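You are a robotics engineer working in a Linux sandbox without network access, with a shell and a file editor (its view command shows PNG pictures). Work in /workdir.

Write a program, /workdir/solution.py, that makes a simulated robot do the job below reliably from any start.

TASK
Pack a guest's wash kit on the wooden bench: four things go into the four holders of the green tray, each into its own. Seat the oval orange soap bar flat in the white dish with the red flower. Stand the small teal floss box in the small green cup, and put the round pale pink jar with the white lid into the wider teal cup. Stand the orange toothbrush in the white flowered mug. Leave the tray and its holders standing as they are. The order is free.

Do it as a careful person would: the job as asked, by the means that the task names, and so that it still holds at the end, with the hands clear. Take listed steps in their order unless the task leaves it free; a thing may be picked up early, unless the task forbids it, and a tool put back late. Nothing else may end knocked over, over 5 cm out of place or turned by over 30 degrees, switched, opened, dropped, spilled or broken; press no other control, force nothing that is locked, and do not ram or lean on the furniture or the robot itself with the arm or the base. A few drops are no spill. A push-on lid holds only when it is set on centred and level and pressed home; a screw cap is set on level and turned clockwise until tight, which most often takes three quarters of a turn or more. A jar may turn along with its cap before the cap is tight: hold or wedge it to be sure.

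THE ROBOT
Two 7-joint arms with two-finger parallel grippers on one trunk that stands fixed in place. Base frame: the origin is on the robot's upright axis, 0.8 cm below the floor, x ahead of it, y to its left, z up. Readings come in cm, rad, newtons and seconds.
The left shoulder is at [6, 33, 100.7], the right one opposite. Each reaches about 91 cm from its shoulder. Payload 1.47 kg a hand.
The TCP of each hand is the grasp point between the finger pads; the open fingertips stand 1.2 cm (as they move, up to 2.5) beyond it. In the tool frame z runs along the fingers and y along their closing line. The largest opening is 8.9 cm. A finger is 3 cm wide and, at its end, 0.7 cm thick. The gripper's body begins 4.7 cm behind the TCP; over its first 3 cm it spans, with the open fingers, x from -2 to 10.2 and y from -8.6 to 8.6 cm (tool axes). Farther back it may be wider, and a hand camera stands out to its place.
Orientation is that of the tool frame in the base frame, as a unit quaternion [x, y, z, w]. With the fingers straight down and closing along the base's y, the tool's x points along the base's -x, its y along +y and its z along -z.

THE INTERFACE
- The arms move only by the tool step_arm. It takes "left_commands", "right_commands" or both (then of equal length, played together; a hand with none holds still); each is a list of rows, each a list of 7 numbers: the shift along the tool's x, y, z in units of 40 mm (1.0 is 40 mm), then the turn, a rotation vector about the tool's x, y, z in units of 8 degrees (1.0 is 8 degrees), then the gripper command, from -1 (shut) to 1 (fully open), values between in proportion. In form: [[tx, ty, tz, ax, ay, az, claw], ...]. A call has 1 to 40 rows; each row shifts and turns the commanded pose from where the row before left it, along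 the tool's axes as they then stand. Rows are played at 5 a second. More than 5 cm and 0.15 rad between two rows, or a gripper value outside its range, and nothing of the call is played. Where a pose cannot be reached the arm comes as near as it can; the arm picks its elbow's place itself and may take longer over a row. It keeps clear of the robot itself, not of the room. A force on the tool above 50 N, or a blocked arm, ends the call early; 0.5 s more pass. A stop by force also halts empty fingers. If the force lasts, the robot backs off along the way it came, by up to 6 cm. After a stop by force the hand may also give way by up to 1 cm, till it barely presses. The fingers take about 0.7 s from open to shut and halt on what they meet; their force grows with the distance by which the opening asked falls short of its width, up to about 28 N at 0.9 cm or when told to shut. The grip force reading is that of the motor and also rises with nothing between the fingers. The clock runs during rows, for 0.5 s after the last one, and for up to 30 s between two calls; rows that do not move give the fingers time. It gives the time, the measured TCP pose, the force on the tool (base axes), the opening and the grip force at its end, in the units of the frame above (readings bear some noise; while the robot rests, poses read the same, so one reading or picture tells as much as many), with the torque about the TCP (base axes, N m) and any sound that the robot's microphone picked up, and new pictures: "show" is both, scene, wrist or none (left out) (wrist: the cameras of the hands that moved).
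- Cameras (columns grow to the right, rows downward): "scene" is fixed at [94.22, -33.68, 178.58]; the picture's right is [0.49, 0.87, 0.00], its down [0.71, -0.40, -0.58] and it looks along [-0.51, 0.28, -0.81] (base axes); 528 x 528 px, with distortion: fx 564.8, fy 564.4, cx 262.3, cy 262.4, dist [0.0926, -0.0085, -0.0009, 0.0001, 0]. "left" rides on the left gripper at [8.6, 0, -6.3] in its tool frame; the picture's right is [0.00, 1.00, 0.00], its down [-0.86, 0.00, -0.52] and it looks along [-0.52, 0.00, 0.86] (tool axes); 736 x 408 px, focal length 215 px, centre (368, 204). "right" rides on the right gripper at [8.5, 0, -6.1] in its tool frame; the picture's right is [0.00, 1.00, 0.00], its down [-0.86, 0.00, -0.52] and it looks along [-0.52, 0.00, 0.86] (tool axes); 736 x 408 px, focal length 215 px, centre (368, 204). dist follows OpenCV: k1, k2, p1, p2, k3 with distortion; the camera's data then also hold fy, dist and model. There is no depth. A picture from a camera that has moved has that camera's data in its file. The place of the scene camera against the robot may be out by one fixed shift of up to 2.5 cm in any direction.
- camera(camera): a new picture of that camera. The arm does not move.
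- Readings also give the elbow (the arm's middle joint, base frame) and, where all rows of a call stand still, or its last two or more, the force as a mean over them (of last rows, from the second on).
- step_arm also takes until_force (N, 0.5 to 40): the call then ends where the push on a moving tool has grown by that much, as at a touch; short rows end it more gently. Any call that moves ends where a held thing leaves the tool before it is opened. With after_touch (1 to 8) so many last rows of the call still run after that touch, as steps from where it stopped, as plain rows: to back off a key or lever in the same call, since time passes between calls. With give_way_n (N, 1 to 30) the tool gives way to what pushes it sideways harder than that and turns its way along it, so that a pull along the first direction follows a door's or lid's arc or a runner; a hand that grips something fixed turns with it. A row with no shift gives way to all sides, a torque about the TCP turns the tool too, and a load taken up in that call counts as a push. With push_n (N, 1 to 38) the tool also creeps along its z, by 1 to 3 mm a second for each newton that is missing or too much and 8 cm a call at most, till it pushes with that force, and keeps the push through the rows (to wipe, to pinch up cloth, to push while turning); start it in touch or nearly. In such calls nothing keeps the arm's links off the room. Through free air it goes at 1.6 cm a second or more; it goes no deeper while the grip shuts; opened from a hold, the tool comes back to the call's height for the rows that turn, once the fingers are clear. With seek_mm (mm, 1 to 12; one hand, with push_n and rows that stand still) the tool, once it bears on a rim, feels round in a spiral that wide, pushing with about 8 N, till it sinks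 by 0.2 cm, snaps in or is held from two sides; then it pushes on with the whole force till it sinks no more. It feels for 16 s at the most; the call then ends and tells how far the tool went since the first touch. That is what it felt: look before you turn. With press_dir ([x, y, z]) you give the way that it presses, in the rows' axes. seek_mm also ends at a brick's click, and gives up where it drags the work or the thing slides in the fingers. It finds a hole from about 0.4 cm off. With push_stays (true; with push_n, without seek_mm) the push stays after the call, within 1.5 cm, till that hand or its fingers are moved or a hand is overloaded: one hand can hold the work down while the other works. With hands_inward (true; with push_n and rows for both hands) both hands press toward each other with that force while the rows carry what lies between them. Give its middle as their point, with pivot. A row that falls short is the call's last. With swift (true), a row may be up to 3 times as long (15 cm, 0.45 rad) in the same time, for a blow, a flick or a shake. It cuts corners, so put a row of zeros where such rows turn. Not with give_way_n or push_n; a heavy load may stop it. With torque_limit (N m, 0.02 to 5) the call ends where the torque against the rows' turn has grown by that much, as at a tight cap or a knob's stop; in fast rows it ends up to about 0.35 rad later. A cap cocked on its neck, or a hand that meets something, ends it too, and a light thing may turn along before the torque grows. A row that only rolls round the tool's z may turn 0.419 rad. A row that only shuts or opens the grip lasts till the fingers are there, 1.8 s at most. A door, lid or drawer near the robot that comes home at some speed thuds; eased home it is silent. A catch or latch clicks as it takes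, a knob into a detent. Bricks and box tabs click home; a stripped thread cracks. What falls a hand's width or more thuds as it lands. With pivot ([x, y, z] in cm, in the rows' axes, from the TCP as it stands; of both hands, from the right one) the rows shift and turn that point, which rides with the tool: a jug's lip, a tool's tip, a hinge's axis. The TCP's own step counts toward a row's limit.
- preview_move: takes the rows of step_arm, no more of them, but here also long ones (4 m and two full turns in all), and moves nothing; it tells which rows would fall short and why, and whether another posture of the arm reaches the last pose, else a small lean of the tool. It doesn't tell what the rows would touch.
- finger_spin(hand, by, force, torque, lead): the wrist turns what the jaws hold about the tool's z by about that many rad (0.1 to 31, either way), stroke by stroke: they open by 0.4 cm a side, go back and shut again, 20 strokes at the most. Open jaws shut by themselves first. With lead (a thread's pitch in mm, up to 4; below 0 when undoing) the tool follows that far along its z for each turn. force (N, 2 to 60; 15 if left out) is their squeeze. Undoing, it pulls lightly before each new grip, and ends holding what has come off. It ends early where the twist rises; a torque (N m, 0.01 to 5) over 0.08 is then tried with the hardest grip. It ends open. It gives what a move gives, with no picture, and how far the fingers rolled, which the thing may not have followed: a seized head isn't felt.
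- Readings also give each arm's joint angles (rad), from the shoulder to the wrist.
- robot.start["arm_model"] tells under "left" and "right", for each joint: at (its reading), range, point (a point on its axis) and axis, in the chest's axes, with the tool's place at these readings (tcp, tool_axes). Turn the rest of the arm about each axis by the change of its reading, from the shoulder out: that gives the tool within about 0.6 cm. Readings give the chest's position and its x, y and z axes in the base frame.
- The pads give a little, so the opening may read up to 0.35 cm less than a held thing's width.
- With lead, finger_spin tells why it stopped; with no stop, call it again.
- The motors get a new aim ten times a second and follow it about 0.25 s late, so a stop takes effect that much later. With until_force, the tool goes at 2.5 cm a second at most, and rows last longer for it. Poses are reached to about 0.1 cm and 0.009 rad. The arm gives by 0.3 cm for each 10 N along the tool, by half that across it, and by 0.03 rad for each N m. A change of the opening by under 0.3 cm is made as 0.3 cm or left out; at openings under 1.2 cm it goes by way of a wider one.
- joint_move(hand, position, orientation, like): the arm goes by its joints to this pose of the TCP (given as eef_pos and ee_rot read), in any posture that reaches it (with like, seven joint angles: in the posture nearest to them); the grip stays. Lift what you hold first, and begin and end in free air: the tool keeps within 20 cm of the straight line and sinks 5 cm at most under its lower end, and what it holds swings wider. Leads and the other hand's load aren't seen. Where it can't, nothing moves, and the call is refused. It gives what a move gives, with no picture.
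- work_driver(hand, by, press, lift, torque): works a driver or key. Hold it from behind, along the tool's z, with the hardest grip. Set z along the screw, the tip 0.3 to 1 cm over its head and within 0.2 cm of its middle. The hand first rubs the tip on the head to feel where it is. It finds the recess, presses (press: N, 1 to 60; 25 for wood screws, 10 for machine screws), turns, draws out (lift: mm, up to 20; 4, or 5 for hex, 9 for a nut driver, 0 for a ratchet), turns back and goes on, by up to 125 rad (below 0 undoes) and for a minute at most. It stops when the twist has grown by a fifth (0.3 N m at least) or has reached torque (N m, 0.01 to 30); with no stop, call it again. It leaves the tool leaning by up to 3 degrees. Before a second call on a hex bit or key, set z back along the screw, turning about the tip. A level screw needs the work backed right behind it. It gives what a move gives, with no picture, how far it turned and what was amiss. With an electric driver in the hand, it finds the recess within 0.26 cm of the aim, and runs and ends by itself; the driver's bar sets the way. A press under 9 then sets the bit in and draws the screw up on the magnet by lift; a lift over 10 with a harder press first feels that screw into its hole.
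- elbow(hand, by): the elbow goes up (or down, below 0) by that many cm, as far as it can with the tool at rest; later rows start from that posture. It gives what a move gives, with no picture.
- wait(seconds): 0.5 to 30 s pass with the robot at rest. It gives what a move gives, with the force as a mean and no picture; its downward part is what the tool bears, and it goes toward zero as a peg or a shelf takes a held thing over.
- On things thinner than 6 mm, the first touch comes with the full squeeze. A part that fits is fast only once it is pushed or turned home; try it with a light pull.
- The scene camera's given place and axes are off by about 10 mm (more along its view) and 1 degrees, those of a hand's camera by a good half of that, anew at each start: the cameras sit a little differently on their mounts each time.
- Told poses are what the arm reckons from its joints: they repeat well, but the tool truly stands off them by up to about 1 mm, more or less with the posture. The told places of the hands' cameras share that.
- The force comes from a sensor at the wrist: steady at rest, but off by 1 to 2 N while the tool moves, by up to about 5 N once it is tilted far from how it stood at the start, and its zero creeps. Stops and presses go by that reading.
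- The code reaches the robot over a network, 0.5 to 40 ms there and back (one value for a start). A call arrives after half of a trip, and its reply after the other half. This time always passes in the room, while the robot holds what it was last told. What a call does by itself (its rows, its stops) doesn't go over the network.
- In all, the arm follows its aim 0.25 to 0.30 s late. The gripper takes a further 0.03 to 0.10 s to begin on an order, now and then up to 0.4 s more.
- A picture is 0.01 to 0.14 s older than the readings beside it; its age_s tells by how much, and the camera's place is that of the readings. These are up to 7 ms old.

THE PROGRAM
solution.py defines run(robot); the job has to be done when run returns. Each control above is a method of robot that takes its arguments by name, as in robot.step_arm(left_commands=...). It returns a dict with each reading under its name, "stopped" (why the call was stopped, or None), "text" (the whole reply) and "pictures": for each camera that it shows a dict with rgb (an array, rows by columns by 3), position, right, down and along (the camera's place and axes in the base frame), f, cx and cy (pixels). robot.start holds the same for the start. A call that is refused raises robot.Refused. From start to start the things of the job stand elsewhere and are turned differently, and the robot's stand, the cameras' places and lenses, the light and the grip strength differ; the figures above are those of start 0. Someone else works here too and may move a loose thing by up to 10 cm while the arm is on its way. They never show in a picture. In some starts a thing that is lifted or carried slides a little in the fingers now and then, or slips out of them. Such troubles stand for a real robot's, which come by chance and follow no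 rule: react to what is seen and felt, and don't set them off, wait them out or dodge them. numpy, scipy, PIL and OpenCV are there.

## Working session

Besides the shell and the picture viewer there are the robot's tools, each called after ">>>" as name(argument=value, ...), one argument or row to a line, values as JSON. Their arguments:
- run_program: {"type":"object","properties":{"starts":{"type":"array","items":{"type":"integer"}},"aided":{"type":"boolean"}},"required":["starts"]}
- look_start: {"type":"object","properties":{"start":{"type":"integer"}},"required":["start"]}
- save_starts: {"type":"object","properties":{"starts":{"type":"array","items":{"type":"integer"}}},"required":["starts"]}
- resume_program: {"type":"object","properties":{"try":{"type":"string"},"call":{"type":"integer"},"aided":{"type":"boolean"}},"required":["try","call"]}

Start 0 reads:
time_s: 0.0
left_eef_pos: [30.21, 10.58, 125.38]
left_ee_rot: [0.001, 1.0, 0.0, 0.0]
left_contact_force: [0.0, 0.0, 0.0]
left_wrist_torque: [0.0, 0.0, 0.0]
left_gripper_width: 8.87
left_finger_force: 0.1
left_joint angles: [0.707, -0.298, 0.03, 1.492, 0.009, 1.95, -2.407]
left_elbow: [3.19, 35.18, 130.2]
right_eef_pos: [33.52, -20.26, 115.51]
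right_ee_rot: [0.001, 1.0, 0.001, -0.001]
right_contact_force: [0.0, 0.0, 0.0]
right_wrist_torque: [0.0, 0.0, 0.0]
right_gripper_width: 8.87
right_finger_force: 0.1
right_joint angles: [1.11, -0.613, -0.419, 1.981, -0.237, 1.728, -2.417]
right_elbow: [2.09, -45.52, 127.4]
chest position: [-0.02, -0.0, 100.72]
chest axes: [[1.0, -0.0002, 0.0], [0.0002, 1.0, 0.0], [0.0, 0.0, 1.0]]
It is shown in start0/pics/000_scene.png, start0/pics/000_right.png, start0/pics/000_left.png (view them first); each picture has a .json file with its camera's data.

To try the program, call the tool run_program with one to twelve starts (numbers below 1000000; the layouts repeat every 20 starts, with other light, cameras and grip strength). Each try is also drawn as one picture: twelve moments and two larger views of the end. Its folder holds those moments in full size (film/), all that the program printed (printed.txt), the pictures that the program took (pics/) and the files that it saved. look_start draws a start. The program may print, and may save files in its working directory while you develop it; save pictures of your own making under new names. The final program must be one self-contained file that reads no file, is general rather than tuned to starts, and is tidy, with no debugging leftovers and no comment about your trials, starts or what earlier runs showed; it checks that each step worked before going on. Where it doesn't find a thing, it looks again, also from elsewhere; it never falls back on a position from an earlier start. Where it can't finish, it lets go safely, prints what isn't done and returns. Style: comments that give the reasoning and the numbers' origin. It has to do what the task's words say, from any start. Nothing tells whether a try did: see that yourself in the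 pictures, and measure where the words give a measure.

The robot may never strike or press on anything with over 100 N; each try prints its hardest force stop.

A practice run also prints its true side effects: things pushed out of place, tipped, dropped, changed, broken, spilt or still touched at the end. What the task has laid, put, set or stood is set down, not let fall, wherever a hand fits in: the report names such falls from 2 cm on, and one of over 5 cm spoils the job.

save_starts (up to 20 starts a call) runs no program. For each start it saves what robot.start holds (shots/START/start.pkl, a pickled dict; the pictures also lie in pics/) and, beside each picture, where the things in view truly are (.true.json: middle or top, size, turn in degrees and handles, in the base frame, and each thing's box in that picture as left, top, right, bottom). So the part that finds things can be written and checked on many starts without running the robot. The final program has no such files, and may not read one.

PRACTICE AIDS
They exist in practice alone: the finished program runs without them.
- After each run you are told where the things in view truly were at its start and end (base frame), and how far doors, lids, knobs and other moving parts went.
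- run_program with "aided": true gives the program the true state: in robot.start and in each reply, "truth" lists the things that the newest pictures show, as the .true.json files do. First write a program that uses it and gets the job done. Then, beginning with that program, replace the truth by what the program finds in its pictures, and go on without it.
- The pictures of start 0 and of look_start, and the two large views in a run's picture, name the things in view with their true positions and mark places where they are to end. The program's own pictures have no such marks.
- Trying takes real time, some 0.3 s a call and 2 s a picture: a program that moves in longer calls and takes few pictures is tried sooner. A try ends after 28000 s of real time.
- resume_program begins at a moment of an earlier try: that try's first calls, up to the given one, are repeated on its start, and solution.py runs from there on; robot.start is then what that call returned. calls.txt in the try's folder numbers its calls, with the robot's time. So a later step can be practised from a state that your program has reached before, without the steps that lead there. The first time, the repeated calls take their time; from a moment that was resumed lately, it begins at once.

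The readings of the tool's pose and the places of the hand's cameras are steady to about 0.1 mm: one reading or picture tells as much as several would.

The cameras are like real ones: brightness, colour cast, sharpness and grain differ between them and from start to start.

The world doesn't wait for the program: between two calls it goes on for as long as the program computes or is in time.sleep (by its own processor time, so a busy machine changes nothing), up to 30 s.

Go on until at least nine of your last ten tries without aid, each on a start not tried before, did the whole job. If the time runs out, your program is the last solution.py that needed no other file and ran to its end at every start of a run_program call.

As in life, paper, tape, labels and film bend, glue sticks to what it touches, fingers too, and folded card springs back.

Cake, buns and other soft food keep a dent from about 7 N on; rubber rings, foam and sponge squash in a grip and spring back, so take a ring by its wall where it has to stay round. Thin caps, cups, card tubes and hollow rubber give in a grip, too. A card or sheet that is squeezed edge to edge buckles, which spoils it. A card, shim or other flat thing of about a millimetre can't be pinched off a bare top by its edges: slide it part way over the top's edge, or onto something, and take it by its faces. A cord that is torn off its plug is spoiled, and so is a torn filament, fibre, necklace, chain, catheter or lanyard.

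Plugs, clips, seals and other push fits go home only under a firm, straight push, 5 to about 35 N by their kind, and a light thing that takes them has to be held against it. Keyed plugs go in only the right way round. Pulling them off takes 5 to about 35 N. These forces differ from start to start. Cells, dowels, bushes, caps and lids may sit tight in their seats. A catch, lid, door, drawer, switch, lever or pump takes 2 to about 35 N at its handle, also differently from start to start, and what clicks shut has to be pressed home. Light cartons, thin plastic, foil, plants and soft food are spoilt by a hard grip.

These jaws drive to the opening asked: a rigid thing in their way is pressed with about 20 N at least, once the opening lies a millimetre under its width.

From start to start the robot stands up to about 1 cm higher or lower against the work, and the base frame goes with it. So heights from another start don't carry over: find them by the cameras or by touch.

```bash
cd /workdir && ls -laR . | head -50 && cat start0/pics/*.json && nproc && free -g && python3 -c "import cv2, scipy, numpy; print(cv2.__version__, scipy.__version__, numpy.__version__)"; python3 --version; pip list 2>/dev/null
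```

```text
.:
total 16
drwxr-xr-x  4 agent agent 4096 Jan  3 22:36 .
drwxr-xr-x 22 root  root  4096 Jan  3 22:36 ..
drwxr-xr-x  2 agent agent 4096 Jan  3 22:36 pics
drwxr-xr-x  3 agent agent 4096 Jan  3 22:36 start0

./pics:
total 8
drwxr-xr-x 2 agent agent 4096 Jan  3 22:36 .
drwxr-xr-x 4 agent agent 4096 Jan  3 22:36 ..

./start0:
total 12
drwxr-xr-x 3 agent agent 4096 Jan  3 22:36 .
drwxr-xr-x 4 agent agent 4096 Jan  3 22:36 ..
drwxr-xr-x 2 agent agent 4096 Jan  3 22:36 pics

./start0/pics:
total 1324
drwxr-xr-x 2 agent agent   4096 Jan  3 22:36 .
drwxr-xr-x 3 agent agent   4096 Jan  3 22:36 ..
-rw-r--r-- 1 agent agent    191 Jan  1  1970 000_left.json
-rw-r--r-- 1 agent agent 439090 Jan  1  1970 000_left.png
-rw-r--r-- 1 agent agent    195 Jan  1  1970 000_right.json
-rw-r--r-- 1 agent agent 447965 Jan  1  1970 000_right.png
-rw-r--r-- 1 agent agent    275 Jan  1  1970 000_scene.json
-rw-r--r-- 1 agent agent 440727 Jan  1  1970 000_scene.png
{"position": [21.49, 10.66, 131.64], "right": [0.0008, 1.0, 0.0], "down": [0.8567, -0.0008, 0.5158], "along": [0.5158, -0.0003, -0.8567], "f": 215.2, "cx": 368.0, "cy": 204.0, "age_s": 0.025}{"position": [25.06, -20.24, 121.61], "right": [0.0018, 1.0, 0.0002], "down": [0.8571, -0.0018, 0.5153], "along": [0.5153, -0.0007, -0.8571], "f": 215.2, "cx": 368.0, "cy": 204.0, "age_s": 0.043}{"position": [94.22, -33.68, 178.58], "right": [0.4864, 0.8737, 0.0], "down": [0.7104, -0.3955, -0.5822], "along": [-0.5086, 0.2832, -0.8131], "f": 564.8, "cx": 262.3, "cy": 262.4, "fy": 564.4, "dist": [0.0926, -0.0085, -0.0009, 0.0001, 0], "model": "radial", "age_s": 0.028}2
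               total        used        free      shared  buff/cache   available
Mem:               3           0           3           0           0           3
Swap:              0           0           0
4.12.0 1.16.1 2.3.5
Python 3.13.15
```

View /workdir/start0/pics/000_scene.png

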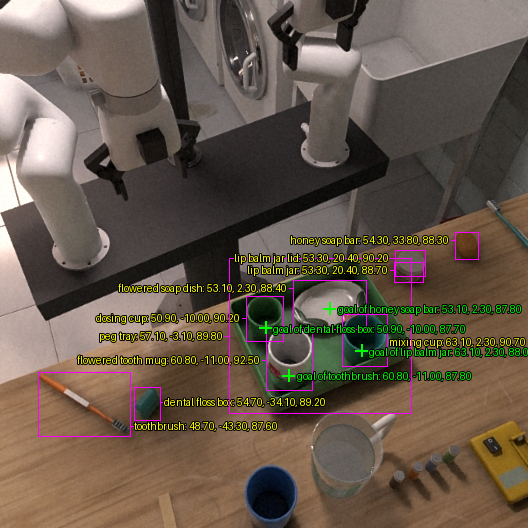

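View /workdir/start0/pics/000_right.png

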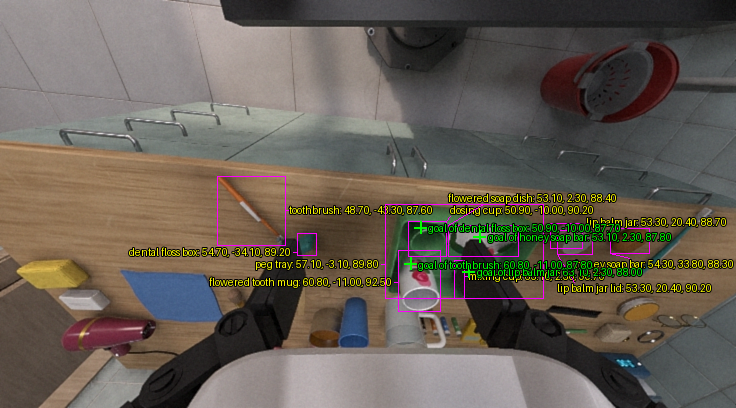

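View /workdir/start0/pics/000_left.png

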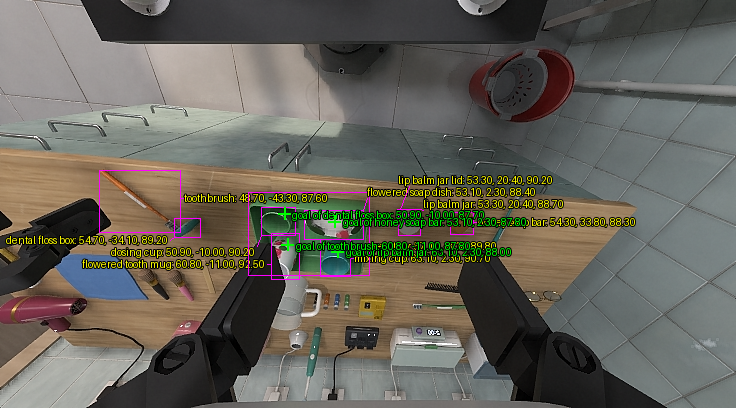

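>>> save_starts(
  starts=[0,1,2,3,4,5,6,7,8,9,10,11,12,13,14,15,16,17,18,19],
)

```text
shots/0: start.pkl, pics/000_scene.true.json, pics/000_right.true.json, pics/000_left.true.json
shots/1: start.pkl, pics/000_scene.true.json, pics/000_right.true.json, pics/000_left.true.json
shots/2: start.pkl, pics/000_scene.true.json, pics/000_right.true.json, pics/000_left.true.json
shots/3: start.pkl, pics/000_scene.true.json, pics/000_right.true.json, pics/000_left.true.json
shots/4: start.pkl, pics/000_scene.true.json, pics/000_right.true.json, pics/000_left.true.json
shots/5: start.pkl, pics/000_scene.true.json, pics/000_right.true.json, pics/000_left.true.json
shots/6: start.pkl, pics/000_scene.true.json, pics/000_right.true.json, pics/000_left.true.json
shots/7: start.pkl, pics/000_scene.true.json, pics/000_right.true.json, pics/000_left.true.json
shots/8: start.pkl, pics/000_scene.true.json, pics/000_right.true.json, pics/000_left.true.json
shots/9: start.pkl, pics/000_scene.true.json, pics/000_right.true.json, pics/000_left.true.json
shots/10: start.pkl, pics/000_scene.true.json, pics/000_right.true.json, pics/000_left.true.json
shots/11: start.pkl, pics/000_scene.true.json, pics/000_right.true.json, pics/000_left.true.json
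shots/12: start.pkl, pics/000_scene.true.json, pics/000_right.true.json, pics/000_left.true.json
shots/13: start.pkl, pics/000_scene.true.json, pics/000_right.true.json, pics/000_left.true.json
shots/14: start.pkl, pics/000_scene.true.json, pics/000_right.true.json, pics/000_left.true.json
shots/15: start.pkl, pics/000_scene.true.json, pics/000_right.true.json, pics/000_left.true.json
shots/16: start.pkl, pics/000_scene.true.json, pics/000_right.true.json, pics/000_left.true.json
shots/17: start.pkl, pics/000_scene.true.json, pics/000_right.true.json, pics/000_left.true.json
shots/18: start.pkl, pics/000_scene.true.json, pics/000_right.true.json, pics/000_left.true.json
shots/19: start.pkl, pics/000_scene.true.json, pics/000_right.true.json, pics/000_left.true.json
```

```bash
cd /workdir && ls -R shots/0; cat shots/0/pics/000_scene.true.json; echo; cat shots/0/pics/000_left.true.json; echo; python3 -c "
import pickle
s=pickle.load(open('shots/0/start.pkl','rb'))
for k,v in s.items():
    if k=='pictures':
        for c,p in v.items(): print(c,{a:(b if a!='rgb' else b.shape) for a,b in p.items()})
    else: print(k,repr(v))
"
```

```text
shots/0:
pics
start.pkl

shots/0/pics:
000_left.json
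000_left.png
000_left.true.json
000_right.json
000_right.png
000_right.true.json
000_scene.json
000_scene.png
000_scene.true.json
{"time_s": 0.0, "things": [{"name": "dental floss box", "centre": [54.7, -34.1, 89.2], "size": [4.2, 1.8, 4.8], "yaw": 118.0, "tilt": 0, "foot_top_z": [86.8, 91.6], "box": [134, 387, 160, 420]}, {"name": "dosing cup", "top": [50.9, -10.0, 87.7], "size": [3.6, 3.6], "yaw": -96.0}, {"name": "honey soap bar", "centre": [54.3, 33.8, 88.3], "size": [6.4, 3.9, 3.0], "yaw": -28.0, "tilt": 0, "foot_top_z": [86.8, 89.8], "box": [455, 232, 478, 259]}, {"name": "flower dish", "top": [53.1, 2.3, 87.8], "size": [5.5, 8.5], "yaw": -6.0}, {"name": "lip balm jar", "centre": [53.3, 20.4, 88.7], "size": [5.2, 5.2, 3.7], "yaw": -96.0, "tilt": 0, "foot_top_z": [86.8, 90.5], "box": [394, 262, 423, 282]}, {"name": "mixing cup", "centre": [63.1, 2.3, 90.7], "size": [7.2, 6.8, 7.0], "yaw": -96.0, "tilt": 0, "foot_top_z": [87.2, 94.2], "box": [342, 314, 387, 366]}, {"name": "toothbrush", "centre": [48.7, -43.3, 87.6], "size": [18.9, 1.2, 1.6], "yaw": 30.0, "tilt": 0, "foot_top_z": [86.8, 88.4], "box": [38, 372, 130, 436]}, {"name": "rose mug", "top": [60.8, -11.0, 87.8], "size": [4.0, 4.0], "yaw": -96.0}, {"name": "dosing cup", "centre": [50.9, -10.0, 90.2], "size": [6.4, 6.1, 6.0], "yaw": -96.0, "tilt": 0, "foot_top_z": [87.2, 93.2], "box": [246, 296, 283, 341]}, {"name": "flowered tooth mug", "centre": [60.8, -11.0, 92.5], "size": [7.4, 7.0, 10.5], "yaw": -96.0, "tilt": 0, "foot_top_z": [87.2, 97.7], "box": [266, 327, 312, 390]}, {"name": "peg tray", "centre": [57.1, -3.1, 89.8], "size": [26.0, 20.0, 6.0], "yaw": -96.0, "tilt": 0, "foot_top_z": [86.8, 92.8], "box": [229, 258, 411, 413]}, {"name": "flowered soap dish", "centre": [53.1, 2.3, 88.4], "size": [9.2, 13.6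, 2.3], "yaw": -6.0, "tilt": 0, "foot_top_z": [87.2, 89.6], "box": [293, 280, 366, 329]}, {"name": "lip balm jar lid", "centre": [53.3, 20.4, 90.2], "size": [5.2, 5.2, 1.4], "yaw": -96.0, "tilt": 0, "foot_top_z": [89.5, 90.9], "box": [395, 250, 425, 276]}]}
{"time_s": 0.0, "things": [{"name": "dental floss box", "centre": [54.7, -34.1, 89.2], "size": [4.2, 1.8, 4.8], "yaw": 118.0, "tilt": 0, "foot_top_z": [86.8, 91.6], "box": [174, 218, 200, 237]}, {"name": "dosing cup", "top": [50.9, -10.0, 87.7], "size": [3.6, 3.6], "yaw": -96.0}, {"name": "honey soap bar", "centre": [54.3, 33.8, 88.3], "size": [6.4, 3.9, 3.0], "yaw": -28.0, "tilt": 0, "foot_top_z": [86.8, 89.8], "box": [450, 212, 473, 234]}, {"name": "flower dish", "top": [53.1, 2.3, 87.8], "size": [5.5, 8.5], "yaw": -6.0}, {"name": "lip balm jar", "centre": [53.3, 20.4, 88.7], "size": [5.2, 5.2, 3.7], "yaw": -96.0, "tilt": 0, "foot_top_z": [86.8, 90.5], "box": [397, 209, 419, 223]}, {"name": "mixing cup", "centre": [63.1, 2.3, 90.7], "size": [7.2, 6.8, 7.0], "yaw": -96.0, "tilt": 0, "foot_top_z": [87.2, 94.2], "box": [320, 239, 350, 276]}, {"name": "toothbrush", "centre": [48.7, -43.3, 87.6], "size": [18.9, 1.2, 1.6], "yaw": 30.0, "tilt": 0, "foot_top_z": [86.8, 88.4], "box": [99, 170, 180, 232]}, {"name": "rose mug", "top": [60.8, -11.0, 87.8], "size": [4.0, 4.0], "yaw": -96.0}, {"name": "dosing cup", "centre": [50.9, -10.0, 90.2], "size": [6.4, 6.1, 6.0], "yaw": -96.0, "tilt": 0, "foot_top_z": [87.2, 93.2], "box": [261, 207, 295, 235]}, {"name": "flowered tooth mug", "centre": [60.8, -11.0, 92.5], "size": [7.4, 7.0, 10.5], "yaw": -96.0, "tilt": 0, "foot_top_z": [87.2, 97.7], "box": [271, 233, 299, 279]}, {"name": "peg tray", "centre": [57.1, -3.1, 89.8], "size": [26.0, 20.0, 6.0], "yaw": -96.0, "tilt": 0, "foot_top_z":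 [86.8, 92.8], "box": [248, 192, 369, 275]}, {"name": "flowered soap dish", "centre": [53.1, 2.3, 88.4], "size": [9.2, 13.6, 2.3], "yaw": -6.0, "tilt": 0, "foot_top_z": [87.2, 89.6], "box": [304, 210, 363, 239]}, {"name": "lip balm jar lid", "centre": [53.3, 20.4, 90.2], "size": [5.2, 5.2, 1.4], "yaw": -96.0, "tilt": 0, "foot_top_z": [89.5, 90.9], "box": [398, 214, 420, 235]}]}
stopped None
text 'time_s: 0.0\nleft_eef_pos: [30.21, 10.58, 125.38]\nleft_ee_rot: [0.001, 1.0, 0.0, 0.0]\nleft_contact_force: [0.0, 0.0, 0.0]\nleft_wrist_torque: [0.0, 0.0, 0.0]\nleft_gripper_width: 8.87\nleft_finger_force: 0.1\nleft_joint angles: [0.707, -0.298, 0.03, 1.492, 0.009, 1.95, -2.407]\nleft_elbow: [3.19, 35.18, 130.2]\nright_eef_pos: [33.52, -20.26, 115.51]\nright_ee_rot: [0.001, 1.0, 0.001, -0.001]\nright_contact_force: [0.0, 0.0, 0.0]\nright_wrist_torque: [0.0, 0.0, 0.0]\nright_gripper_width: 8.87\nright_finger_force: 0.1\nright_joint angles: [1.11, -0.613, -0.419, 1.981, -0.237, 1.728, -2.417]\nright_elbow: [2.09, -45.52, 127.4]\nchest position: [-0.02, -0.0, 100.72]\nchest axes: [[1.0, -0.0002, 0.0], [0.0002, 1.0, 0.0], [0.0, 0.0, 1.0]]'
time_s 0.0
left_eef_pos [30.21, 10.58, 125.38]
left_ee_rot [0.001, 1.0, 0.0, 0.0]
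left_contact_force [0.0, 0.0, 0.0]
left_wrist_torque [0.0, 0.0, 0.0]
left_gripper_width 8.87
left_finger_force 0.1
left_joint angles [0.707, -0.298, 0.03, 1.492, 0.009, 1.95, -2.407]
left_elbow [3.19, 35.18, 130.2]
right_eef_pos [33.52, -20.26, 115.51]
right_ee_rot [0.001, 1.0, 0.001, -0.001]
right_contact_force [0.0, 0.0, 0.0]
right_wrist_torque [0.0, 0.0, 0.0]
right_gripper_width 8.87
right_finger_force 0.1
right_joint angles [1.11, -0.613, -0.419, 1.981, -0.237, 1.728, -2.417]
right_elbow [2.09, -45.52, 127.4]
chest position [-0.02, -0.0, 100.72]
chest axes [[1.0, -0.0002, 0.0], [0.0002, 1.0, 0.0], [0.0, 0.0, 1.0]]
scene {'position': array([ 94.22, -33.68, 178.58]), 'right': array([0.4864, 0.8737, 0.    ]), 'down': array([ 0.7104, -0.3955, -0.5822]), 'along': array([-0.5086,  0.2832, -0.8131]), 'f': 564.8, 'cx': 262.3, 'cy': 262.4, 'fy': 564.4, 'dist': array([ 0.0926, -0.0085, -0.0009,  0.0001,  0.    ]), 'model': 'radial', 'age_s': 0.028, 'rgb': (528, 528, 3)}
right {'position': array([ 25.06, -20.24, 121.61]), 'right': array([1.8e-03, 1.0e+00, 2.0e-04]), 'down': array([ 0.8571, -0.0018,  0.5153]), 'along': array([ 5.153e-01, -7.000e-04, -8.571e-01]), 'f': 215.2, 'cx': 368.0, 'cy': 204.0, 'age_s': 0.043, 'rgb': (408, 736, 3)}
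left {'position': array([ 21.49,  10.66, 131.64]), 'right': array([8.e-04, 1.e+00, 0.e+00]), 'down': array([ 8.567e-01, -8.000e-04,  5.158e-01]), 'along': array([ 5.158e-01, -3.000e-04, -8.567e-01]), 'f': 215.2, 'cx': 368.0, 'cy': 204.0, 'age_s': 0.025, 'rgb': (408, 736, 3)}
arm_model {'left': {'at': [0.70599, -0.29828, 0.0288, 1.49173, 0.00873, 1.94883, -2.40611], 'range': [[-3.05433, 3.05433], [-2.02458, 2.05949], [-3.05433, 3.05433], [-0.05236, 3.15905], [-3.05433, 3.05433], [-1.65806, 3.10669], [-3.05433, 3.05433]], 'point': [[6.0, 33.0, 0.0], [6.0, 33.0, 0.0], [-0.55, 38.59, 28.01], [3.17, 35.22, 29.55], [24.59, 15.69, 49.37], [24.59, 15.69, 49.37], [30.21, 10.59, 39.66]], 'axis': [[0.0, 0.0, -1.0], [0.6488, 0.761, 0.0], [0.2236, -0.1907, -0.9558], [0.6695, 0.7428, 0.0085], [-0.6885, 0.6247, -0.3683], [0.6719, 0.7407, 0.0004], [0.0004, -0.0008, 1.0]], 'slides': [False, False, False, False, False, False, False], 'tcp': [30.21, 10.6, 24.68], 'tool_axes': [[-1.0, 0.0012, 0.0004], [0.0012, 1.0, 0.0008], [-0.0004, 0.0008, -1.0]]}, 'right': {'at': [1.10968, -0.61331, -0.41853, 1.98112, -0.23754, 1.7277, -2.41658], 'range': [[-3.05433, 3.05433], [-2.02458, 2.05949], [-3.05433, 3.05433], [-0.05236, 3.15905], [-3.05433, 3.05433], [-1.65806, 3.10669], [-3.05433, 3.05433]], 'point': [[6.0, -33.0, 0.0], [6.0, -33.0, 0.0], [-1.5, -48.1, 23.96], [2.15, -45.54, 26.72], [27.86, -25.32, 39.5], [27.86, -25.32, 39.5], [33.55, -20.28, 29.8]], 'axis': [[0.0, 0.0, 1.0], [-0.8956, 0.445, 0.0], [-0.2561, -0.5155, 0.8177], [-0.6703, 0.7042, 0.234], [0.7408, 0.6533, 0.1561], [-0.6616, 0.7498, 0.0016], [-0.0011, 0.0011, -1.0]], 'slides': [False, False, False, False, False, False, False], 'tcp': [33.53, -20.26, 14.82], 'tool_axes': [[-1.0, 0.0021, 0.0011], [0.0021, 1.0, 0.0011], [-0.0011, 0.0011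, -1.0]]}}
```

```bash
cd /workdir && mkdir -p dev view && python3 -c "
import pickle, numpy as np, cv2
for g in range(4):
    ims=[]
    for i in range(g*6,min(20,g*6+6)):
        s=pickle.load(open(f'shots/{i}/start.pkl','rb'))
        im=np.array(s['pictures']['scene']['rgb'])[:,:,::-1].copy()
        cv2.putText(im,str(i),(10,30),0,1,(0,255,255),2)
        ims.append(im)
    while len(ims)<6: ims.append(ims[0]*0)
    cv2.imwrite(f'view/scenes{g}.png',np.vstack([np.hstack(ims[:3]),np.hstack(ims[3:])]))
"
```

```text
(no output)
```

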